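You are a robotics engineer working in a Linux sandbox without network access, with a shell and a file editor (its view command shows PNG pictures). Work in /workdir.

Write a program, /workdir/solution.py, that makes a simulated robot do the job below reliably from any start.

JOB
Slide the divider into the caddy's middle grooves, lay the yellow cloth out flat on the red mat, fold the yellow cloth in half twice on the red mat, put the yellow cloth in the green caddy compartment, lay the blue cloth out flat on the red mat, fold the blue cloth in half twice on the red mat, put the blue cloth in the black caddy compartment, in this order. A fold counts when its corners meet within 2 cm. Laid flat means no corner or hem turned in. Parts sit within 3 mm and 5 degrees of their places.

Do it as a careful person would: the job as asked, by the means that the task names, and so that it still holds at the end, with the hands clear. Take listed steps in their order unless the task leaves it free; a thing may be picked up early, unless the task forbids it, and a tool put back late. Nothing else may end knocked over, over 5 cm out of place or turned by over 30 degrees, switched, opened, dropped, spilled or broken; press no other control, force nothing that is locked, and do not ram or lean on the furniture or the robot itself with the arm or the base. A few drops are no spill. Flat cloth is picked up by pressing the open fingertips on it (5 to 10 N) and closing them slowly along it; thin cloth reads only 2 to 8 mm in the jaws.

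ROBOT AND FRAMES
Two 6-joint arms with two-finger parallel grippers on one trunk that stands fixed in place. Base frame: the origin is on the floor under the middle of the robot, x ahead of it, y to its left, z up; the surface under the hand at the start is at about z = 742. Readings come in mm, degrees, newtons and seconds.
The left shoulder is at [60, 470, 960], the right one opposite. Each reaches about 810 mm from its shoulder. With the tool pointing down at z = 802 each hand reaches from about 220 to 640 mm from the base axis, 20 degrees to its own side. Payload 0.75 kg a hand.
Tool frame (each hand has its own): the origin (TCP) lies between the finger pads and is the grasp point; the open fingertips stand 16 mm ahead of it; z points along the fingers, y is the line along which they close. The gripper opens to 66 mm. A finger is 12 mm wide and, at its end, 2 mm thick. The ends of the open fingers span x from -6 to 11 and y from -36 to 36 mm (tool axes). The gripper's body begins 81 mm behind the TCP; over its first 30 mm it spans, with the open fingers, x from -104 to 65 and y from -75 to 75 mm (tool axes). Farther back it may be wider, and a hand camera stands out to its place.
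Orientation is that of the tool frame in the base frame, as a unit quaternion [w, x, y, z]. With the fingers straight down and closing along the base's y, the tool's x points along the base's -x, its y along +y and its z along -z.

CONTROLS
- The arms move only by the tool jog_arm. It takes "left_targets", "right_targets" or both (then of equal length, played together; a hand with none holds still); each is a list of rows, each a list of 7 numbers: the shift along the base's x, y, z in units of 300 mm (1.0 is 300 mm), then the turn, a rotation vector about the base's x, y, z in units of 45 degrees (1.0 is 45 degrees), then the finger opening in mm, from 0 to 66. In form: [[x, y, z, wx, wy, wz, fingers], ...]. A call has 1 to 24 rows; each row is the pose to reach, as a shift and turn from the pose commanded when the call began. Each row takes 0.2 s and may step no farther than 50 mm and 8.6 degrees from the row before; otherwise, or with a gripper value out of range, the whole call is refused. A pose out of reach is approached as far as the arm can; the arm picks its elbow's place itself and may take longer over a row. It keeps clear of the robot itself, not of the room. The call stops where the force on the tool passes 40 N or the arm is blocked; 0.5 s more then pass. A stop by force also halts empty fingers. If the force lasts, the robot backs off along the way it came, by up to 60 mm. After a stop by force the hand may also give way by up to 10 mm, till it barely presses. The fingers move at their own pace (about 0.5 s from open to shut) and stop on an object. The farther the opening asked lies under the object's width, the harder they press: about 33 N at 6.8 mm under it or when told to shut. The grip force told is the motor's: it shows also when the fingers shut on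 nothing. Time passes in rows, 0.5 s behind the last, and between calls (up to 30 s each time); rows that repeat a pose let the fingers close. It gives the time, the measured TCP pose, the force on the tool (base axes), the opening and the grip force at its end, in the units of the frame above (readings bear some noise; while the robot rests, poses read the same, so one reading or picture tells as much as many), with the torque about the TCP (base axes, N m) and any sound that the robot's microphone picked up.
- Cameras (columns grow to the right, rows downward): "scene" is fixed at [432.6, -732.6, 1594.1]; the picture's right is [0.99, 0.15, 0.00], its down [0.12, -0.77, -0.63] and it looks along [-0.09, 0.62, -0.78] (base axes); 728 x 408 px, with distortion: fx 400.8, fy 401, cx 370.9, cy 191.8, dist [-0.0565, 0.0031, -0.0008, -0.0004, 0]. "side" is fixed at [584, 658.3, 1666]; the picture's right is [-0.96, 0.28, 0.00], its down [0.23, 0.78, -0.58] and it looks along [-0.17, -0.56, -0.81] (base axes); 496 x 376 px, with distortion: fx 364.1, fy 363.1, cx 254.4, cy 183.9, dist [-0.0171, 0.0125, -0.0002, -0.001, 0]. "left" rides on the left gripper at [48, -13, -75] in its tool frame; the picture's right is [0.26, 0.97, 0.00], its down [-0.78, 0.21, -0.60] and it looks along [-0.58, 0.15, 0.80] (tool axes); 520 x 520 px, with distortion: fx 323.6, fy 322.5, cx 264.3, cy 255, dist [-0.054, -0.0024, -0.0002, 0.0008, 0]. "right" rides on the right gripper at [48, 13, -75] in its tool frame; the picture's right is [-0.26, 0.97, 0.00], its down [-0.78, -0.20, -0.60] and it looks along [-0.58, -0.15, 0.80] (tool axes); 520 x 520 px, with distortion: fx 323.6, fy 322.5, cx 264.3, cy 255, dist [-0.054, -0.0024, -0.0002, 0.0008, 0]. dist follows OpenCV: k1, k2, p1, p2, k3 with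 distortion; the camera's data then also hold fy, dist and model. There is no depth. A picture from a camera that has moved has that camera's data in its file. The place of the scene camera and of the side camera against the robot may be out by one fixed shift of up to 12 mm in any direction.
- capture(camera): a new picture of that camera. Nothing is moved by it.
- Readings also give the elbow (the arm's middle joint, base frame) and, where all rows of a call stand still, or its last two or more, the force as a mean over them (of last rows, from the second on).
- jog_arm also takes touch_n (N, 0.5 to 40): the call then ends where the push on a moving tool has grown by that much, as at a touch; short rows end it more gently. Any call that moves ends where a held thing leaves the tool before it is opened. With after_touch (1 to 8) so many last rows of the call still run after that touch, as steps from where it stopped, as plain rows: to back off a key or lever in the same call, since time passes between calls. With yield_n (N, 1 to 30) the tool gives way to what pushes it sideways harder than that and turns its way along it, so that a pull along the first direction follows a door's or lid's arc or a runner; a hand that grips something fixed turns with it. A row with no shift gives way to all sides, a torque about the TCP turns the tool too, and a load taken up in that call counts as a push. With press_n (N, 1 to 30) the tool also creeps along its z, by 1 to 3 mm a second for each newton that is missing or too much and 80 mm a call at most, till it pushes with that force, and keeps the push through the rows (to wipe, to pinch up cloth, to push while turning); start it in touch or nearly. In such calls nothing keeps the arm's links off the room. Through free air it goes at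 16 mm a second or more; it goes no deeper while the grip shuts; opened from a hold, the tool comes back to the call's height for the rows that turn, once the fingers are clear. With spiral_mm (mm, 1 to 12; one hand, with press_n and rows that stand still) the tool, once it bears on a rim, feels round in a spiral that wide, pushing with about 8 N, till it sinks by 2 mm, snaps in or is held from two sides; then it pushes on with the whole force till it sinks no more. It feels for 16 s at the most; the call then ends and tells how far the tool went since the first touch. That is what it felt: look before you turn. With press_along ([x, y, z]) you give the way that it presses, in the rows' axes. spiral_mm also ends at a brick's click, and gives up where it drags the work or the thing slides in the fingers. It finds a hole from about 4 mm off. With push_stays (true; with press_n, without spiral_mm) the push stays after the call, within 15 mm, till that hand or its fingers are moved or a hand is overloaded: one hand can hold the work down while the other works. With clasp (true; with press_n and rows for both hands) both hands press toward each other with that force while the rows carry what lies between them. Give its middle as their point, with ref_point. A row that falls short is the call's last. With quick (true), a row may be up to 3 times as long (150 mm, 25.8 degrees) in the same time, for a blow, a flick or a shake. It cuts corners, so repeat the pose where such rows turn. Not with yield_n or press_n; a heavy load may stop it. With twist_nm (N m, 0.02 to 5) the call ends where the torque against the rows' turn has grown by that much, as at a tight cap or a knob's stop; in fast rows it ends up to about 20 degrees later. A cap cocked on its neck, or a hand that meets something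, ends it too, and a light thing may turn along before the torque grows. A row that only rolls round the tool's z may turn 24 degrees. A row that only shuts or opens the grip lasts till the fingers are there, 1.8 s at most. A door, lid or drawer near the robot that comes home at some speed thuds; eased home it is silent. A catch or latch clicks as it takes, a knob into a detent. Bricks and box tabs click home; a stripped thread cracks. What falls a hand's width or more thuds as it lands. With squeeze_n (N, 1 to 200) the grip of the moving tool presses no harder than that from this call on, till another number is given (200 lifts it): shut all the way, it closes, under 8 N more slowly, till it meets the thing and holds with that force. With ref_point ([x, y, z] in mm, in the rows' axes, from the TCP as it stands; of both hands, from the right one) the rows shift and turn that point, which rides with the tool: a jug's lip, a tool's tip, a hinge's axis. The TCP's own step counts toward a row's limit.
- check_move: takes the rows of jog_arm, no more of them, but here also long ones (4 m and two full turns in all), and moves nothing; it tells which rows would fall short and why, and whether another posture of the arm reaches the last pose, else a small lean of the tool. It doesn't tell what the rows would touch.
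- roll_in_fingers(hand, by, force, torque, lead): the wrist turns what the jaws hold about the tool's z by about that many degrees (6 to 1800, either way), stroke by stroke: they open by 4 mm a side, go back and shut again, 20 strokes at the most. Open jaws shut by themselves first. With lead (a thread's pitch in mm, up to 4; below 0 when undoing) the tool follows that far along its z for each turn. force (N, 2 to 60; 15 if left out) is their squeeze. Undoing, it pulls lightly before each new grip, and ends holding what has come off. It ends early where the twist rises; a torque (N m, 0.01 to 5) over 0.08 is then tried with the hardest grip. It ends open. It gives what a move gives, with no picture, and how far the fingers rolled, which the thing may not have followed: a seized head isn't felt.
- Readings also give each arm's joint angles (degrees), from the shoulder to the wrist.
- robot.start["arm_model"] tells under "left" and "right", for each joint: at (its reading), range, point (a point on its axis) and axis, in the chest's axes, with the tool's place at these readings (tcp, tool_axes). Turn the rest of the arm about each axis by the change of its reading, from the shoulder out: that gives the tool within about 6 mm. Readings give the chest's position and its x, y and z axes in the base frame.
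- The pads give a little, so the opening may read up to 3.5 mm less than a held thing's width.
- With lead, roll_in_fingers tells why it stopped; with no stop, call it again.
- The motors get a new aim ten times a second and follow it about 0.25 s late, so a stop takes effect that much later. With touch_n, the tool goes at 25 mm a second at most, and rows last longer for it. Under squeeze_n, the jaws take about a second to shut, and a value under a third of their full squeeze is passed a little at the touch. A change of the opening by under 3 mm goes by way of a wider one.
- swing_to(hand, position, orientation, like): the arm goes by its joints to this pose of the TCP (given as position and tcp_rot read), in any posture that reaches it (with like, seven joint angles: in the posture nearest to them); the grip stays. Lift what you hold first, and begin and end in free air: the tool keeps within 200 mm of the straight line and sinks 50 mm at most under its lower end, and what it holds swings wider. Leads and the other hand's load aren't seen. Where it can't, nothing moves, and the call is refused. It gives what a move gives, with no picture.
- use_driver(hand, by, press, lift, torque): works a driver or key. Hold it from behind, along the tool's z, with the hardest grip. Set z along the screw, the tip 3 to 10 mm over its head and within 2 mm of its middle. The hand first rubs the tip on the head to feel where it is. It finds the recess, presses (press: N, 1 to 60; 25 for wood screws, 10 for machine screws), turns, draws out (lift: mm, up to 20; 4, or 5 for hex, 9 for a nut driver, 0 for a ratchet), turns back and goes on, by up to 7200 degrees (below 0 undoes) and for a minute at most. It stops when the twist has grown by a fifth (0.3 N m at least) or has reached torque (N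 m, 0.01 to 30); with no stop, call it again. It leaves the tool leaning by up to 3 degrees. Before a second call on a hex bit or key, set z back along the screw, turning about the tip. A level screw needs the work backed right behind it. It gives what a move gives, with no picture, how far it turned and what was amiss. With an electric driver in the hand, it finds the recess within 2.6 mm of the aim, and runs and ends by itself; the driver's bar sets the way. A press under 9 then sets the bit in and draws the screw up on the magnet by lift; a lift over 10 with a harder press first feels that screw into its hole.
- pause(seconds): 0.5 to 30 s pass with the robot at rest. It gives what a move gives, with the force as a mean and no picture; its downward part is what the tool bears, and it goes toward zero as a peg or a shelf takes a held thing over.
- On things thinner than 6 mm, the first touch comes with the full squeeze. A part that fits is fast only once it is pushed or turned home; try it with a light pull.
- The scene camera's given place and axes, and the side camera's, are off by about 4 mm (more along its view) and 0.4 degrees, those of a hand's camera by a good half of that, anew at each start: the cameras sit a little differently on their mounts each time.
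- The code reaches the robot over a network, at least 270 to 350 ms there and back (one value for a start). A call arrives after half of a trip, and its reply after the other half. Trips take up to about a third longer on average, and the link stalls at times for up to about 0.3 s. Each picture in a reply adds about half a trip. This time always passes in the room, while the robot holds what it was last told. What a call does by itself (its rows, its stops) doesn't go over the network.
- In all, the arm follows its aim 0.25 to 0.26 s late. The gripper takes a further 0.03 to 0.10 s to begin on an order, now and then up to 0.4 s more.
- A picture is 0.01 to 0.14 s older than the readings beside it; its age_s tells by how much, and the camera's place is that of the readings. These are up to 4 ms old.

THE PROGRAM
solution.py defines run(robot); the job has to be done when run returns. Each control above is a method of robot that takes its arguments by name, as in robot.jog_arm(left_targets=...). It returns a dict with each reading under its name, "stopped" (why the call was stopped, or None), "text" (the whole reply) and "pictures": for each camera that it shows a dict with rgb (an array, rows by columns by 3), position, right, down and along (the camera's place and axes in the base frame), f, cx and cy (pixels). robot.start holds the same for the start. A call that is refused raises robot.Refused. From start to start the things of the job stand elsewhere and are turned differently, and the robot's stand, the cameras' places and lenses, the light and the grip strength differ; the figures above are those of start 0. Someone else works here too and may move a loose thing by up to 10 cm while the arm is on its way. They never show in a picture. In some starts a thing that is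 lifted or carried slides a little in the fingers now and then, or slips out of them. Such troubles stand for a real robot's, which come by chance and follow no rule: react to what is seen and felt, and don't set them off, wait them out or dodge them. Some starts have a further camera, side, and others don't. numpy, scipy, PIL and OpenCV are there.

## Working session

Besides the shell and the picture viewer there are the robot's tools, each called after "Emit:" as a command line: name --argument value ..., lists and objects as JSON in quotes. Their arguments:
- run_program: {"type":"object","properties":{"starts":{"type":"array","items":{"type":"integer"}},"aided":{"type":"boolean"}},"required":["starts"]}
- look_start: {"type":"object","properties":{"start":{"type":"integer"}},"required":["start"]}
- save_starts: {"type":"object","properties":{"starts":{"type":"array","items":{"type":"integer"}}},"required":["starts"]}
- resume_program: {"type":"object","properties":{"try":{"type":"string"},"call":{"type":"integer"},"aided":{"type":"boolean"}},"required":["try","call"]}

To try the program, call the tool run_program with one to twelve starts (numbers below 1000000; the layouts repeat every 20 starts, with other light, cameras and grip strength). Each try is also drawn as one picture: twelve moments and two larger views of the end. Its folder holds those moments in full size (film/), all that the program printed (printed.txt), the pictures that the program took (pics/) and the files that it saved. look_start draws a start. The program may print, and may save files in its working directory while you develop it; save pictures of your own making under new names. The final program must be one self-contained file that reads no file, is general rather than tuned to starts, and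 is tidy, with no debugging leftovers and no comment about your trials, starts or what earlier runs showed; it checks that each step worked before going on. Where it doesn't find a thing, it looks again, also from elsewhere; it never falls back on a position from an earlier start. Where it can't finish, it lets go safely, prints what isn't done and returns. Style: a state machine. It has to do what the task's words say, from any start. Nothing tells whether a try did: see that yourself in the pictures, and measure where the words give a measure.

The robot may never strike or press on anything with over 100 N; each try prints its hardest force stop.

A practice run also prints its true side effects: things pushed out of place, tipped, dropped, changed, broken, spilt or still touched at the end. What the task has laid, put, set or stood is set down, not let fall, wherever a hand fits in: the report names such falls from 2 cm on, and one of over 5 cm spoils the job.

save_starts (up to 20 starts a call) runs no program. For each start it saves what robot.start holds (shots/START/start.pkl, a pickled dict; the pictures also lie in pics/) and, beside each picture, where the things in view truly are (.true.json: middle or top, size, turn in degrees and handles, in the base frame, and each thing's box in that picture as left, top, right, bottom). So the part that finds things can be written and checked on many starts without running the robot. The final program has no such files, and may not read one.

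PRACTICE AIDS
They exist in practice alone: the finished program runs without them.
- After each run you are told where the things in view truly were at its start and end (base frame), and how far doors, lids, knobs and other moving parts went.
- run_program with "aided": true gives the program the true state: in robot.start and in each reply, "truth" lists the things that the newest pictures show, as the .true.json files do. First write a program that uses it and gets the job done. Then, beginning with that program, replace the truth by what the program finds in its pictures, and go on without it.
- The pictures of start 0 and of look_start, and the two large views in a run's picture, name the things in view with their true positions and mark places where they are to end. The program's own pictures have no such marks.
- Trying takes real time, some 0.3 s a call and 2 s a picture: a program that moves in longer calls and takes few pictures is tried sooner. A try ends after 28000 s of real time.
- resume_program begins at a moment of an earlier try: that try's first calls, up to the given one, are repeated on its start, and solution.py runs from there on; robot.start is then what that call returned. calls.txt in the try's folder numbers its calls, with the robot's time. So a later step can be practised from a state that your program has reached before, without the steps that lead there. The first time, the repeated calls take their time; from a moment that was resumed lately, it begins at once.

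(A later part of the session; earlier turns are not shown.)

View /workdir/pics/o.png

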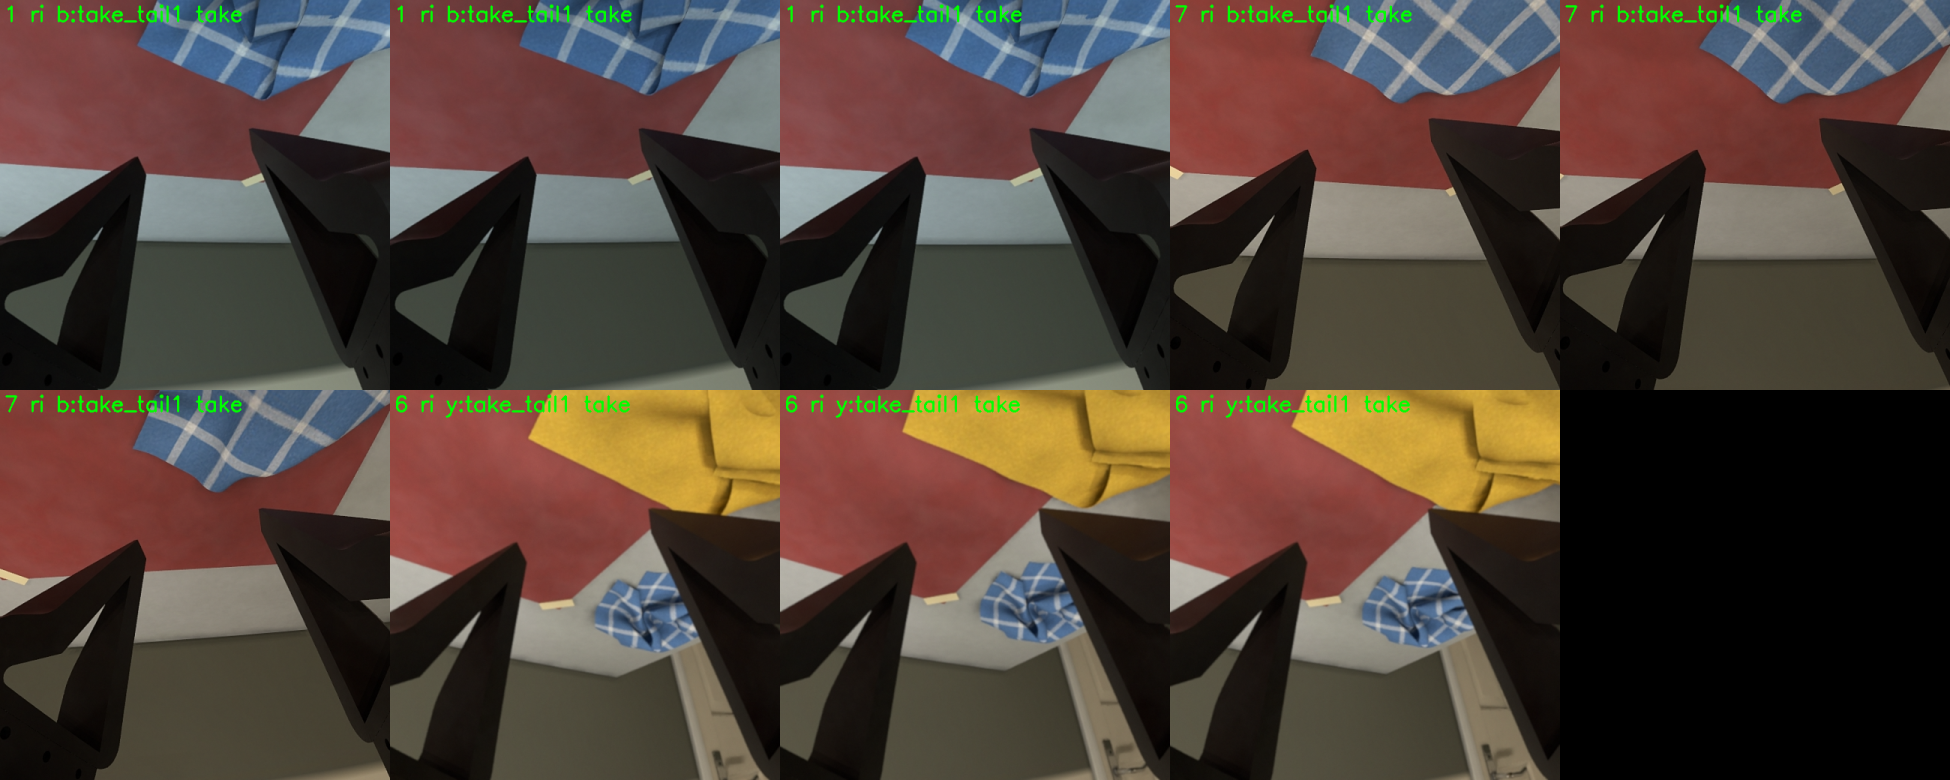

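```bash
cd /workdir; wc -l src/*.py dev/*.py; ls runs | tail -15
```

```text
    83 src/a_geometry.py
   200 src/b_view.py
   298 src/c_arm.py
   160 src/d_cloth_sight.py
   173 src/e_handling.py
   359 src/f_cloth_job.py
    19 dev/an1.py
    35 dev/an2.py
    32 dev/an3.py
    18 dev/an4.py
    25 dev/an5.py
    35 dev/an6.py
    20 dev/an7.py
    84 dev/base0.py
    30 dev/charts.py
    13 dev/charts2.py
    99 dev/cloth1.py
   113 dev/cloth2.py
    14 dev/common.py
    18 dev/e1.py
   109 dev/e10.py
    12 dev/e11.py
    24 dev/e2.py
    24 dev/e3.py
    25 dev/e4.py
    33 dev/e5.py
    55 dev/e6.py
    60 dev/e7.py
    36 dev/e8.py
    22 dev/e9.py
    37 dev/fake.py
    15 dev/fake_states.py
    12 dev/flow.py
    89 dev/fold1.py
    87 dev/hook.py
    34 dev/lib.py
    19 dev/show.py
    54 dev/tools.py
    30 dev/watch.py
  2605 total
012_start7
012_start8
012_start9
013_start0
013_start1
013_start10
013_start11
013_start2
013_start3
013_start4
013_start5
013_start6
013_start7
013_start8
013_start9
```

```bash
cd /workdir; cat src/a_geometry.py src/b_view.py
```

```text
import math
import re

import cv2
import numpy as np
from scipy import ndimage, optimize
from scipy.spatial.transform import Rotation

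HANDS = ("left", "right")
SIDE = {"left": 1.0, "right": -1.0}
OTHER = {"left": "right", "right": "left"}
UP = np.array([0.0, 0.0, 1.0])

TABLE_Z = 740.0
MAT_Z = 742.0
MAT_HALF = np.array([210.0, 200.0])
FINGERTIP = np.array([2.0, 0.0, 16.0])
OPEN = 66.0


# ---------------------------------------------------------------- geometry

def unit(v):
    v = np.asarray(v, float)
    return v / (np.linalg.norm(v) + 1e-12)


def length(v):
    return float(np.linalg.norm(v))


def wrap(degrees, period=360.0):
    return (degrees + period / 2) % period - period / 2


def heading(v):
    return math.degrees(math.atan2(v[1], v[0]))


def toward(degrees):
    return np.array([math.cos(math.radians(degrees)), math.sin(math.radians(degrees))])


def left_of(v):
    return np.array([-v[1], v[0]])


def at(xy, z):
    return np.array([xy[0], xy[1], z], float)


def turn(vector):
    """Rotation matrix of a rotation vector in degrees."""
    return cv2.Rodrigues(np.radians(np.asarray(vector, float)))[0]


def turn_vector(matrix):
    return np.degrees(cv2.Rodrigues(np.ascontiguousarray(matrix))[0].ravel())


def tool(yaw=0.0, lean=0.0, lean_to=None):
    """Fingers down, the camera looking toward yaw, the fingertips leaning toward lean_to."""
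    way = toward(yaw if lean_to is None else lean_to)
    return turn([lean * way[1], -lean * way[0], 0]) @ turn([0, 0, yaw]) @ np.diag([-1.0, 1.0, -1.0])


class Frame:
    """A place and a heading on the table."""

    def __init__(self, origin, yaw):
        self.origin = np.array(origin[:2], float)
        self.yaw = float(yaw)
        self.axes = np.array([toward(yaw), toward(yaw + 90)])

    def world(self, local):
        return self.origin + np.asarray(local, float) @ self.axes

    def local(self, world):
        return (np.asarray(world, float)[..., :2] - self.origin) @ self.axes.T

    def points(self, local):
        local = np.atleast_2d(np.asarray(local, float))
        return np.c_[self.world(local[:, :2]), local[:, 2]]


# ---------------------------------------------------------------- pictures

def disc(radius):
    return cv2.getStructuringElement(cv2.MORPH_ELLIPSE, (2 * radius + 1, 2 * radius + 1))


def morph(mask, operation, radius):
    return cv2.morphologyEx(mask.astype(np.uint8), operation, disc(radius)) > 0


def largest_part(mask):
    labels, count = ndimage.label(mask)
    return labels == 1 + np.bincount(labels.ravel())[1:].argmax() if count else mask


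class Colours:
    """Log ratios of red and of blue to green, and the brightness."""

    def __init__(self, red, blue, bright):
        self.red, self.blue, self.bright = red, blue, bright

    def is_mat(self):
        return (self.red > 0.42) & (self.blue > -0.26) & (self.blue < 0.2) & (self.bright > 38)

    def is_table(self):
        return (np.abs(self.red) < 0.16) & (np.abs(self.blue) < 0.14) & (self.bright > 72)

    def is_yellow(self):
        return (self.blue < -0.8) & (self.red < 0.55) & (self.red > 0.05) & (self.bright > 35)

    def is_blue(self):
        return (self.blue > 0.13) & (self.red < -0.08) & (self.bright > 34)


class View(Colours):
    """A picture, its camera's pose, and its colours freed of the camera's cast."""

    MAT_TINT = np.array([0.70, -0.04])

    def __init__(self, picture, cast=None):
        self.rgb = np.asarray(picture["rgb"]).astype(np.float32)
        self.height, self.width = self.rgb.shape[:2]
        self.position = np.array(picture["position"], float)
        axes = np.array([picture["right"], picture["down"], picture["along"]], float)
        self.axes = Rotation.from_matrix(axes).as_matrix()
        self.focal = np.array([picture["f"], picture.get("fy", picture["f"])], float)
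        self.centre = np.array([picture["cx"], picture["cy"]], float)
        self.dist = np.array(picture.get("dist", np.zeros(5)), float)
        smooth = cv2.GaussianBlur(self.rgb, (0, 0), 0.8) + 2.0
        tint = np.log(smooth[..., [0, 2]] / smooth[..., [1]])
        mat = (tint[..., 0] > 0.48) & (np.abs(tint[..., 1] + 0.12) < 0.22) & (smooth[..., 0] > 60)
        if mat.sum() > 3000:
            cast = np.median(tint[mat], axis=0) - self.MAT_TINT
        self.cast = np.array([0.03, -0.08]) if cast is None else cast
        super().__init__(tint[..., 0] - self.cast[0], tint[..., 1] - self.cast[1], smooth.max(axis=2))

    def project(self, points):
        local = (np.atleast_2d(points) - self.position) @ self.axes.T
        depth = np.maximum(local[:, 2], 1.0)
        x, y = local[:, 0] / depth, local[:, 1] / depth
        k1, k2, p1, p2, k3 = self.dist
        r2 = np.minimum(x * x + y * y, 3.0)
        radial = 1 + r2 * (k1 + r2 * (k2 + r2 * k3))
        u = x * radial + 2 * p1 * x * y + p2 * (r2 + 2 * x * x)
        v = y * radial + p1 * (r2 + 2 * y * y) + 2 * p2 * x * y
        pixels = np.c_[u, v] * self.focal + self.centre
        pixels[(local[:, 2] < 1.0) | (r2 >= 3.0)] = -1e4
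        return pixels

    def local_rays(self, pixels):
        matrix = np.array([[self.focal[0], 0, self.centre[0]], [0, self.focal[1], self.centre[1]], [0, 0, 1]])
        flat = cv2.undistortPoints(np.asarray(pixels, float).reshape(-1, 1, 2), matrix, self.dist).reshape(-1, 2)
        return np.c_[flat, np.ones(len(flat))]

    def on_plane(self, pixels, z):
        rays = self.local_rays(pixels) @ self.axes
        reach = (z - self.position[2]) / np.minimum(rays[:, 2], -1e-3)
        return self.position[:2] + rays[:, :2] * reach[:, None]

    def inside(self, pixels, margin=0):
        return ((pixels >= margin) & (pixels <= [self.width - 1 - margin, self.height - 1 - margin])).all(axis=-1)

    def sample(self, image, pixels):
        pixels = np.asarray(pixels, float)
        return ndimage.map_coordinates(image, [pixels[..., 1], pixels[..., 0]], order=1, mode="nearest")

    def correct(self, shift, turned, pivot):
        """Move the camera with a rigid motion about a pivot."""
        self.position = pivot + shift + turned @ (self.position - pivot)
        self.axes = self.axes @ turned.T

    def colours_at(self, points):
        """The colours seen at a grid of points, black where they lie outside the picture."""
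        pixels = self.project(points.reshape(-1, 3)).astype(np.float32).reshape(*points.shape[:2], 2)
        return Colours(*(cv2.remap(layer.astype(np.float32), pixels, None, cv2.INTER_LINEAR)
                         for layer in (self.red, self.blue, self.bright * self.lit)))

    @property
    def lit(self):
        return np.pad(np.ones((self.height - 6, self.width - 6), np.float32), 3)

    def sharpness_at(self, points):
        """Pixels to the square millimetre of a level surface."""
        way = points - self.position
        distance = np.linalg.norm(way, axis=-1)
        return (self.focal[0] / distance) ** 2 * np.abs(way[..., 2]) / distance


def mat_border(view):
    """Pixels, to a fraction, where the mat ends and the bare table begins."""
    mask = cv2.morphologyEx(view.is_mat().astype(np.uint8), cv2.MORPH_OPEN, np.ones((3, 3), np.uint8))
    outlines, _ = cv2.findContours(mask, cv2.RETR_LIST, cv2.CHAIN_APPROX_NONE)
    outlines = [o[::2, 0] for o in outlines if len(o) > 40]
    if not outlines:
        return np.zeros((0, 2))
    pixels = np.vstack(outlines).astype(float)
    pixels = pixels[view.inside(pixels, 7)]
    soft = cv2.GaussianBlur(mask.astype(np.float32), (0, 0), 2.5)
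    outward = -np.c_[view.sample(cv2.Sobel(soft, cv2.CV_32F, 1, 0), pixels),
                     view.sample(cv2.Sobel(soft, cv2.CV_32F, 0, 1), pixels)]
    outward /= np.linalg.norm(outward, axis=1, keepdims=True) + 1e-9
    table = view.is_table().astype(np.float32)
    keep = (view.sample(table, pixels + 4 * outward) > 0.9) & (view.sample(table, pixels + 6 * outward) > 0.9)
    pixels, outward = pixels[keep], outward[keep]
    steps = np.arange(-3.5, 4.6, 0.5)
    green = view.sample(view.rgb[..., 1], pixels[:, None] + steps[None, :, None] * outward[:, None])
    inner, outer = green[:, :2].mean(axis=1, keepdims=True), green[:, -2:].mean(axis=1, keepdims=True)
    share = np.clip((green - inner) / np.maximum(outer - inner, 10), 0, 1)
    offset = steps[-1] + 0.25 - 0.5 * share.sum(axis=1)
    return pixels + offset[:, None] * outward


def mat_misfit(mat, position, rays):
    """Angles in degrees by which rays miss the nearest edge of the mat, and the edges' numbers."""
    camera = mat.local(position)
    misses, gaps = [], []
    for axis, sign in ((0, 1), (0, -1), (1, 1), (1, -1)):
        z = TABLE_Z if sign * camera[axis] > MAT_HALF[axis] else MAT_Z
        point = at(mat.origin + sign * MAT_HALF[axis] * mat.axes[axis], z)
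        normal = unit(np.cross(at(mat.axes[1 - axis], 0), point - position))
        spot = mat.local(position + rays * ((z - position[2]) / np.minimum(rays[:, 2], -1e-3))[:, None])
        misses.append(np.degrees(rays @ normal))
        gaps.append(np.hypot(spot[:, axis] - sign * MAT_HALF[axis],
                             np.maximum(np.abs(spot[:, 1 - axis]) - MAT_HALF[1 - axis], 0)))
    edge = np.argmin(gaps, axis=0)
    return np.array(misses)[edge, np.arange(len(rays))], edge


def fit_to_mat(view, mat, pivot, shift_sd, turn_sd):
    """The rigid motion that lays a camera's sight of the mat's edges onto the mat, with its covariance."""
    pixels = mat_border(view)
    if len(pixels) < 25:
        return None
    rays = view.local_rays(pixels) @ view.axes
    rays /= np.linalg.norm(rays, axis=1, keepdims=True)
    prior = 1 / np.r_[np.broadcast_to(shift_sd, 3), np.broadcast_to(turn_sd, 3)]

    def misses(x):
        turned = turn(x[3:])
        return mat_misfit(mat, pivot + x[:3] + turned @ (view.position - pivot), rays @ turned.T)[0]

    x = np.zeros(6)
    for scale in (4.0, 2.0, 1.0, 0.5, 0.25, 0.15, 0.15):
        miss = misses(x)
        weight = 1 / (1 + (miss / scale) ** 2) / max(scale, 0.3)
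        slope = np.column_stack([(misses(x + 1e-3 * step) - miss) / 1e-3 for step in np.eye(6)])
        slope[np.abs(slope).max(axis=1) > 5] = 0
        slope *= weight[:, None]
        information = slope.T @ slope + np.diag(prior ** 2)
        x -= np.linalg.solve(information, slope.T @ (miss * weight) + prior ** 2 * x)
    if np.mean(np.abs(misses(x)) < 0.3) < 0.5:
        return None
    return x, np.linalg.inv(information)


def find_mat(view):
    """The mat's middle and heading from a fixed camera's picture, or None."""
    labels, count = ndimage.label(ndimage.binary_opening(view.is_mat(), iterations=2))
    rows, columns = np.nonzero(labels)
    if len(rows) < 500:
        return None
    spots = view.on_plane(np.c_[columns, rows], MAT_Z)
    within_reach = (np.abs(spots - [450, 0]) < [400, 450]).all(axis=1)
    if within_reach.sum() < 500:
        return None
    largest = np.bincount(labels[rows, columns][within_reach]).argmax()
    spots = spots[labels[rows, columns] == largest]
    rays = view.local_rays(mat_border(view)) @ view.axes
    rays /= np.linalg.norm(rays, axis=1, keepdims=True)
    box = cv2.minAreaRect(spots.astype(np.float32))
    x = np.array([*box[0], wrap(box[2], 90)])
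    for scale in (1.5, 0.4):
        x = optimize.least_squares(lambda x: mat_misfit(Frame(x[:2], x[2]), view.position, rays)[0], x,
                                   loss="cauchy", f_scale=scale, x_scale=[3, 3, 1]).x
    mat = Frame(x[:2], x[2])
    miss, edge = mat_misfit(mat, view.position, rays)
    seen = np.bincount(edge[np.abs(miss) < 0.4], minlength=4) >= 8
    return mat if seen.sum() >= 3 else None
```

```bash
cd /workdir; cat src/c_arm.py src/d_cloth_sight.py
```

```text
# ---------------------------------------------------------------- arms

class Pose:
    """A hand's place, its heading about the vertical, the lean of its fingers and their opening."""

    def __init__(self, position, yaw, lean=(0.0, 0.0), grip=None):
        self.position = np.array(position, float)
        self.yaw = float(yaw)
        self.lean = np.array(lean, float)
        self.grip = grip

    @classmethod
    def of(cls, position, matrix, near_yaw):
        fingers = matrix[:, 2]
        lean = unit(fingers[:2]) * math.degrees(math.acos(np.clip(-fingers[2], -1, 1)))
        upright = turn([-lean[1], lean[0], 0]) @ matrix
        return cls(position, near_yaw + wrap(heading(-upright[:2, 0]) - near_yaw), lean)

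    @property
    def matrix(self):
        return tool(self.yaw, length(self.lean), heading(self.lean))

    @property
    def tip(self):
        return self.position + self.matrix @ FINGERTIP

    def but(self, position=None, yaw=None, lean=None, grip=None, by=(0, 0, 0)):
        return Pose((self.position if position is None else position) + np.asarray(by, float),
                    self.yaw if yaw is None else yaw, self.lean if lean is None else lean,
                    self.grip if grip is None else grip)

    def with_tip_at(self, tip):
        return self.but(by=np.asarray(tip, float) - self.tip)

    def blend(self, other, share):
        return Pose(self.position + share * (other.position - self.position),
                    self.yaw + share * (other.yaw - self.yaw), self.lean + share * (other.lean - self.lean),
                    self.grip + share * (other.grip - self.grip))


class Arm:
    """One arm's geometry, and a model of how far its readings lie from the truth.

    The model holds six joint offsets, a shift of the base and the hand camera's seat. It is learnt
    from the edges of the mat in the hand camera's pictures.
    """

    SPAN = 588.0
    PRIOR = np.r_[1.0, 0.5, 0.6, 2.5, 1.6, 2.2, 10.0, 10.0, 2.0, 2.6, 1.5, 2.6, 0.2, 0.2, 0.1]
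    BALLS = np.array([[0, 50, -98, 33], [0, -50, -98, 33], [-80, 0, -85, 33], [-40, 0, -110, 25], [45, 0, -88, 27],
                      [0, 0, -105, 40], [0, 0, -150, 42], [0, 25, -50, 25], [0, -25, -50, 25], [0, 0, -5, 30]])
    SLACK = np.diag([0.4, 0.4, 0.4, 0.05, 0.05, 0.05]) ** 2

    def __init__(self, hand, start):
        model = start["arm_model"][hand]
        points = np.array(model["point"], float)
        self.hand = hand
        self.shoulder = points[1] + start["chest position"]
        self.upper = length(points[3] - points[1])
        self.fore = length(points[5] - points[3])
        self.wrist_to_tcp = length(np.array(model["tcp"]) - points[5])
        self.grip = OPEN
        self.information = np.diag(self.PRIOR ** -2.0)
        self.evidence = np.zeros(len(self.PRIOR))
        self.errors = np.zeros(len(self.PRIOR))

    def radial(self, position):
        return heading(np.asarray(position)[:2] - self.shoulder[:2])

    def within_turn(self, position, yaw):
        """The heading nearest to this one that the wrist reaches there without going round."""
        radial = self.radial(position)
        return float(np.clip(yaw, radial - 165, radial + 165))

    def elbow_for(self, wrists):
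        """Where the elbow stands, upward, for wrists at these places."""
        way = wrists - self.shoulder
        flat = np.linalg.norm(way[..., :2], axis=-1, keepdims=True)
        span = np.clip(np.linalg.norm(way, axis=-1, keepdims=True), 50, self.upper + self.fore - 1)
        rise = (np.arctan2(way[..., 2:], flat)
                + np.arccos((self.upper ** 2 + span ** 2 - self.fore ** 2) / (2 * self.upper * span)))
        return self.shoulder + self.upper * (np.cos(rise) * way * [1, 1, 0] / flat + np.sin(rise) * UP)

    def bulk(self, pose):
        """Middles and radii of balls that fill the gripper and the forearm."""
        matrix = pose.matrix
        wrist = pose.position - self.wrist_to_tcp * matrix[:, 2]
        forearm = np.linspace(wrist, self.elbow_for(wrist), 7)
        return np.vstack([pose.position + self.BALLS[:, :3] @ matrix.T, forearm]), np.r_[self.BALLS[:, 3], [48] * 7]

    def joint_axes(self, pose):
        fingers = pose.matrix[:, 2]
        wrist = pose.position - self.wrist_to_tcp * fingers
        elbow = self.elbow_for(wrist)
        across = unit(np.cross(UP, wrist - self.shoulder))
        forearm = unit(wrist - elbow)
        return [(UP, self.shoulder), (across, self.shoulder), (across, elbow),
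                (forearm, wrist), (unit(np.cross(forearm, fingers)), wrist), (fingers, wrist)]

    def least_lean(self, read, way, most):
        """How much farther a pose has to lean that way for the arm to reach it, or None."""
        extra = np.arange(0, most, 1.0)
        leans = np.radians(read.lean + extra[:, None] * way)
        sizes = np.linalg.norm(leans, axis=1, keepdims=True) + 1e-9
        fingers = np.c_[leans / sizes * np.sin(sizes), -np.cos(sizes)]
        wrists = read.tip - (self.wrist_to_tcp + FINGERTIP[2]) * fingers
        elbows = self.elbow_for(wrists)
        forearms = (wrists - elbows) / self.fore
        across = np.cross(UP, unit(read.tip - self.shoulder))
        fits = ((np.linalg.norm(wrists - self.shoulder, axis=1) < self.SPAN)
                & (elbows[:, 2] > self.shoulder[2] + 0.22 * self.upper)
                & (np.cross(forearms, fingers) @ across > 0.17) & ((forearms * fingers).sum(axis=1) > -0.5))
        return float(extra[fits.argmax()]) if fits.any() else None

    def within_reach(self, read):
        out = toward(self.radial(read.tip))
        extra = self.least_lean(read, out, 95)
        return read.but(lean=read.lean + extra * out).with_tip_at(read.tip) if extra else read

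    def leaning(self, tip, yaw, level=False, least=0.0, grip=None):
        """The most upright pose with the fingertips there, or None; if level, both are at one height."""
        out = toward(self.radial(tip))
        way = toward(yaw) * np.sign(toward(yaw) @ out + 1e-9) if level else out
        pose = Pose(tip, yaw, least * way, grip).with_tip_at(tip)
        extra = self.least_lean(self.read_of(pose), way, 38 - least if level else 95)
        return None if extra is None else pose.but(lean=(least + extra + min(extra, 2)) * way).with_tip_at(tip)

    def error_terms(self, pose, camera=None):
        """How each of the model's numbers shifts and turns the tool, or else its camera, about the TCP."""
        terms = np.zeros((6, len(self.PRIOR)))
        for k, (axis, point) in enumerate(self.joint_axes(pose)):
            terms[:, k] = np.r_[np.radians(np.cross(axis, pose.position - point)), axis]
        terms[:3, 6:9] = np.eye(3)
        if camera is not None:
            terms[:3, 9:12] = pose.matrix
            for k, axis in enumerate(pose.matrix.T):
                terms[:, 12 + k] = np.r_[np.radians(np.cross(axis, pose.position - camera)), axis]
        return terms

    def _moved(self, pose, sign):
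        error = sign * self.error_terms(pose) @ self.errors
        return Pose.of(pose.position + error[:3], turn(error[3:]) @ pose.matrix, pose.yaw).but(grip=pose.grip)

    def true_of(self, read):
        return self._moved(read, 1)

    def read_of(self, true):
        return self._moved(true, -1)

    def learn(self, view, read, mat):
        fit = fit_to_mat(view, mat, read.position, 20.0, 6.0)
        if fit is None:
            return False
        terms = self.error_terms(read, view.position)
        noise = 0.2 * fit[1] + self.SLACK
        surprise = fit[0] - terms @ self.errors
        spread = noise + terms @ np.linalg.solve(self.information, terms.T)
        if surprise @ np.linalg.solve(spread, surprise) > 60:
            return False
        self.information += terms.T @ np.linalg.solve(noise, terms)
        self.evidence += terms.T @ np.linalg.solve(noise, fit[0])
        self.errors = np.linalg.solve(self.information, self.evidence)
        return True

    def place_camera(self, view, read):
        error = self.error_terms(read, view.position) @ self.errors
        view.correct(error[:3], turn(error[3:]), read.position)


class Rig:
    """The robot: moves given as true poses, and pictures with true camera poses."""

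    def __init__(self, robot):
        self.robot = robot
        self.reading = robot.start
        self.arms = {hand: Arm(hand, robot.start) for hand in HANDS}
        self.fixed = {name: None for name in ("scene", "side") if name in robot.start["pictures"]}
        self.casts = {}

    def read(self, hand):
        w, x, y, z = self.reading[hand + "_tcp_rot"]
        position = np.array(self.reading[hand + "_position"], float)
        pose = Pose.of(position, Rotation.from_quat([x, y, z, w]).as_matrix(), self.arms[hand].radial(position))
        return pose.but(grip=self.arms[hand].grip)

    def pose(self, hand):
        return self.arms[hand].true_of(self.read(hand))

    def opening(self, hand):
        return float(self.reading[hand + "_opening"])

    def clearance(self, poses):
        """The gap between the two grippers and forearms; a hand with no pose given stays as it is."""
        (left, left_radii), (right, right_radii) = (self.arms[hand].bulk(poses.get(hand) or self.pose(hand))
                                                    for hand in HANDS)
        return float((np.linalg.norm(left[:, None] - right, axis=2) - left_radii[:, None] - right_radii).min())

    def park(self, hand):
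        """Take a hand up and out to its own side."""
        now = self.pose(hand)
        parked = Pose([350, SIDE[hand] * 400, 1050], -SIDE[hand] * 45)
        return self.move({hand: [now.but(by=UP * max(0, 900 - now.position[2])), parked]})

    def untangle(self, hand):
        """Swing an arm whose wrist has flipped over back to its usual posture."""
        joints = self.reading[hand + "_joint angles"]
        if abs(joints[4]) < 100 and joints[5] > -5:
            return
        self.move({hand: self.pose(hand).but(by=80 * UP)})
        x, y, z, w = Rotation.from_matrix(tool(-SIDE[hand] * 45)).as_quat()
        self.reading = self.robot.swing_to(hand=hand, position=[380.0, SIDE[hand] * 300, 1020.0],
                                           orientation=[w, x, y, z], like=[28, 0, 0, 100, 0, 80, -17])

    def picture(self, camera):
        view = View(self.robot.capture(camera=camera)["pictures"][camera], self.casts.get(camera))
        self.casts[camera] = view.cast
        return view

    def look(self, camera, learn_from=None):
        view = self.picture(camera)
        if camera in HANDS:
            if learn_from is not None:
                self.arms[camera].learn(view, self.read(camera), learn_from)
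            self.arms[camera].place_camera(view, self.read(camera))
        elif self.fixed[camera] is not None:
            view.correct(self.fixed[camera][:3], turn(self.fixed[camera][3:]), view.position)
        return view

    def jog(self, rows, **options):
        """Play rows of poses as they are to be read, as shifts from the present readings."""
        targets = {}
        for hand, poses in rows.items():
            now = self.read(hand)
            targets[hand + "_targets"] = [
                [*map(float, (pose.position - now.position) / 300),
                 *map(float, turn_vector(pose.matrix @ now.matrix.T) / 45), float(np.clip(pose.grip, 0, OPEN))]
                for pose in poses]
            self.arms[hand].grip = poses[-1].grip
        self.reading = self.robot.jog_arm(**targets, **options)
        return self.reading["stopped"]

    def rows_along(self, ways, step):
        """Rows that take the hands together through their true poses, leaning where the reach asks for it."""
        rows = [{hand: self.read(hand) for hand in ways}]
        for k in range(max(map(len, ways.values()))):
            goals = {}
            for hand, way in ways.items():
                goal = self.arms[hand].read_of(way[min(k, len(way) - 1)])
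                radial = self.arms[hand].radial(goal.position)
                goals[hand] = goal.but(yaw=radial + wrap(goal.yaw - radial),
                                       grip=rows[-1][hand].grip if goal.grip is None else goal.grip)
            for row in steps_between(rows[-1], goals, step, 7.0):
                row = {hand: self.arms[hand].within_reach(pose) for hand, pose in row.items()}
                rows += steps_between(rows[-1], row, 48.0, 8.0)
        return rows[1:]

    def move(self, ways, step=44.0, rest=0, **options):
        """Take the hands through their true poses. Gives why they stopped short, or None."""
        rows = self.rows_along({hand: way if isinstance(way, list) else [way] for hand, way in ways.items()}, step)
        gap = min(self.clearance({hand: self.arms[hand].true_of(pose) for hand, pose in row.items()}) for row in rows)
        idle = [hand for hand in HANDS if hand not in ways and self.arms[hand].grip > 0]
        if idle and gap < min(40, self.clearance({}) - 3):
            self.park(idle[0])
        elif gap < min(-12, self.clearance({}) - 3):
            return "the other arm is in the way"
        rows += rows[-1:] * rest
        for _ in range(len(rows) // 20 + 4):
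            now = {hand: self.read(hand) for hand in ways}
            now = {hand: pose.but(yaw=rows[0][hand].yaw + wrap(pose.yaw - rows[0][hand].yaw))
                   for hand, pose in now.items()}
            rows = steps_between(now, rows[0], 49.0, 8.2) + rows[1:]
            stopped = self.jog({hand: [row[hand] for row in rows[:24]] for hand in ways}, **options)
            cut = re.search(r"in row (\d+).*left the tool|out of reach.*?row (\d+)", self.reading["text"])
            if stopped and "left the tool" not in stopped:
                return stopped
            if cut and stopped and any(rows[0][hand].grip == rows[-1][hand].grip == 0 and not self.holds(hand)
                                       for hand in ways):
                return stopped
            rows = rows[int(cut.group(1) or cut.group(2)) if cut else 24:]
            if not rows:
                return None
        return "out of reach"

    def holds(self, hand):
        return self.arms[hand].grip == 0 and self.opening(hand) > 0.6 and self.squeeze(hand) > 1.0

    def squeeze(self, hand):
        return float(self.reading[hand + "_gripper_force"])


def steps_between(starts, goals, step, twist):
    """Even steps of the hands from one set of poses to another."""
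    count = max(1, *(math.ceil(max(length(goals[hand].position - start.position) / step,
                                   math.hypot(goals[hand].yaw - start.yaw, length(goals[hand].lean - start.lean)) / twist))
                     for hand, start in starts.items()))
    return [{hand: start.blend(goals[hand], k / count) for hand, start in starts.items()} for k in range(1, count + 1)]


# ---------------------------------------------------------------- the cloth as seen from above

class Chart:
    """Where a cloth lies, from several views, on a grid of millimetres in the mat's frame."""

    LOW = np.array([-270, -222])
    HIGH = np.array([330, 520])

    def __init__(self, mat, colour, views, z=MAT_Z + 1.5):
        self.mat = mat
        local = np.stack(np.meshgrid(*map(np.arange, self.LOW, self.HIGH), indexing="ij"), axis=-1)
        points = np.concatenate([mat.world(local), np.full((*local.shape[:2], 1), z)], axis=-1)
        on_mat = (np.abs(local) < MAT_HALF - 2).all(axis=-1)
        cloth_votes, bare_votes = np.zeros((2, *on_mat.shape))
        for view in views:
            seen = view.colours_at(points)
            cloth = self.cloth_in(seen, colour)
            other = seen.is_blue() if colour == "yellow" else seen.is_yellow()
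            bare = ~cloth & (seen.is_mat() | other | (seen.is_table() & ~on_mat))
            weight = view.sharpness_at(points)
            cloth_votes += weight * cloth
            bare_votes += weight * bare
        self.bare = bare_votes * 1.5 > cloth_votes
        self.mask = ndimage.binary_fill_holes(largest_part(morph(cloth_votes > bare_votes * 1.5, cv2.MORPH_OPEN, 2)))
        self.area = int(self.mask.sum())
        self.middle = mat.world(np.argwhere(self.mask).mean(axis=0) + self.LOW) if self.area else None

    @staticmethod
    def cloth_in(seen, colour):
        if colour == "yellow":
            core = morph(seen.is_yellow(), cv2.MORPH_OPEN, 2)
            return morph(core, cv2.MORPH_DILATE, 4) & (seen.blue < -0.55) & (seen.bright > 25)
        core = morph(morph(seen.is_blue(), cv2.MORPH_OPEN, 2), cv2.MORPH_CLOSE, 11) & ~seen.is_mat()
        rim = morph(core, cv2.MORPH_DILATE, 4) & morph(seen.is_mat(), cv2.MORPH_DILATE, 6)
        return core | (rim & (seen.red < 0.28) & (seen.bright > 50))

    def cells(self, xy):
        return np.moveaxis(self.mat.local(xy) - self.LOW, -1, 0)

    def covers(self, xy):
        return ndimage.map_coordinates(self.mask, self.cells(np.atleast_2d(xy)), order=0)

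    def is_bare(self, xy):
        return ndimage.map_coordinates(self.bare, self.cells(np.atleast_2d(xy)), order=0)

    def has_left(self, earlier):
        """Whether the cloth has gone from where an earlier chart showed it."""
        return (morph(earlier.mask, cv2.MORPH_ERODE, 15) & self.bare).sum() > 1200

    def outline(self):
        """Points a millimetre apart, anticlockwise, and whether bare ground is seen next to each."""
        contour = max(cv2.findContours(self.mask.astype(np.uint8), cv2.RETR_EXTERNAL, cv2.CHAIN_APPROX_NONE)[0], key=len)
        points = self.mat.world(contour[:, 0, ::-1] + self.LOW)
        if cv2.contourArea(points.astype(np.float32), oriented=True) < 0:
            points = points[::-1]
        points = ndimage.gaussian_filter1d(points, 1.5, axis=0, mode="wrap")
        points = np.vstack([points, points[:1]])
        run = np.r_[0, np.cumsum(np.linalg.norm(np.diff(points, axis=0), axis=1))]
        points = np.column_stack([np.interp(np.arange(run[-1]), run, points[:, k]) for k in (0, 1)])
        along = np.roll(points, -3, axis=0) - np.roll(points, 3, axis=0)
        outward = along[:, ::-1] * [1, -1] / np.linalg.norm(along, axis=1, keepdims=True)
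        return points + 0.5 * outward, self.is_bare(points + 6 * outward)

    def corners(self):
        points, free = self.outline()
        ahead, behind = np.roll(points, -22, axis=0) - points, points - np.roll(points, 22, axis=0)
        bend = wrap(np.degrees(np.arctan2(ahead[:, 1], ahead[:, 0]) - np.arctan2(behind[:, 1], behind[:, 0])))
        peaks = np.nonzero((bend > 35) & (bend == ndimage.maximum_filter1d(bend, 45, mode="wrap")))[0]
        return [Corner(np.roll(points, -k, axis=0), np.roll(free, -k)) for k in peaks]


def fit_line(points):
    middle = points.mean(axis=0)
    way = np.linalg.svd(points - middle, full_matrices=False)[2][0]
    way = way * np.sign(way @ (points[-1] - points[0]))
    return middle, way, float(np.std((points - middle) @ left_of(way)))


def meeting(point, way, other_point, other_way):
    return point + way * ((other_point - point) @ left_of(other_way)) / (way @ left_of(other_way) + 1e-9)


class Corner:
    """A point of the outline with the two edges that leave it; the cloth lies to the left of the first."""

    def __init__(self, points, free):
        sides = points, np.roll(points[::-1], 1, axis=0)
        lines = [fit_line(side[5:38]) for side in sides]
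        self.edges = [line[1] for line in lines]
        self.angle = (heading(self.edges[1]) - heading(self.edges[0])) % 360
        crossing = meeting(*lines[0][:2], *lines[1][:2])
        self.bluntness = length(crossing - points[0]) + lines[0][2] + lines[1][2]
        self.tip = crossing if length(crossing - points[0]) < 7 else points[0]
        self.inward = toward(heading(self.edges[0]) + self.angle / 2)
        self.free = float(np.r_[free[:38], free[-38:]].mean())
        self.runs = [self.straight_run(side) for side in sides]

    @staticmethod
    def straight_run(side):
        """The farthest point to which the outline keeps near a straight line."""
        end = 30
        for k in range(35, min(len(side) // 2, 420), 5):
            if np.abs((side[:k] - side[0]) @ left_of(unit(side[k] - side[0]))).max() > 4 + 0.025 * k:
                break
            end = k
        return side[end]

    @property
    def doubt(self):
        """Near zero for a true corner of the cloth that lies flat."""
        return abs(self.angle - 90) / 20 + self.bluntness / 4 + 4 * (1 - self.free)


class Quad:
    """The four-sided figure nearest to a cloth's outline; side k runs anticlockwise from corner k."""

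    def __init__(self, chart):
        points, free = chart.outline()
        box = cv2.boxPoints(cv2.minAreaRect(points.astype(np.float32))).astype(float)
        if cv2.contourArea(box.astype(np.float32), oriented=True) < 0:
            box = box[::-1]
        lines = [self.side_near(points, start, end) for start, end in zip(box, np.roll(box, -1, axis=0))]
        corners = np.array([meeting(*lines[k - 1], *lines[k]) for k in range(4)])
        self.corners = np.roll(corners, -int(np.argmin(corners[:, 0] + np.roll(corners[:, 0], -1))), axis=0)
        self.edges = np.roll(self.corners, -1, axis=0) - self.corners
        self.sides = np.linalg.norm(self.edges, axis=1)
        self.middles = self.corners + self.edges / 2
        self.missing = np.linalg.norm(points - self.corners[:, None], axis=2).min(axis=1)
        depths = [(points - corner) @ left_of(unit(edge)) for corner, edge in zip(self.corners, self.edges)]
        self.ragged = float(np.abs(np.min(depths, axis=0)).max())
        self.free = float(free.mean())

    @staticmethod
    def side_near(points, start, end):
        way = unit(end - start)
        share, depth = (points - start) @ way / length(end - start), (points - start) @ left_of(way)
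        near = (np.abs(share - 0.5) < 0.42) & (depth < 0.4 * depth.max())
        return fit_line(points[near])[:2] if near.sum() > 10 else (start, way)


class Folded:
    """A folded cloth's four tips, numbered like a Quad's corners, and the middles of its edges."""

    def __init__(self, chart):
        points, free = chart.outline()
        (x, y), self.size, angle = cv2.minAreaRect(points.astype(np.float32))
        ways = [toward(wrap(angle, 90) + 135 + 90 * k) for k in range(4)]
        places = [int(np.argmax(points @ way)) for way in ways]
        self.tips = points[places]
        self.sides = np.linalg.norm(np.roll(self.tips, -1, axis=0) - self.tips, axis=1)
        self.middles, self.inwards, self.bulges = [], [], []
        for start, end in zip(places, np.roll(places, -1)):
            edge = np.roll(points, -start, axis=0)[:(end - start) % len(points) + 1]
            along = unit(edge[-1] - edge[0])
            self.middles.append(edge[np.argmin(np.abs((edge - (edge[0] + edge[-1]) / 2) @ along))])
            self.inwards.append(left_of(along))
            self.bulges.append(float(np.abs((edge - edge[0]) @ left_of(along)).max()))
        self.free = float(free.mean())
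```

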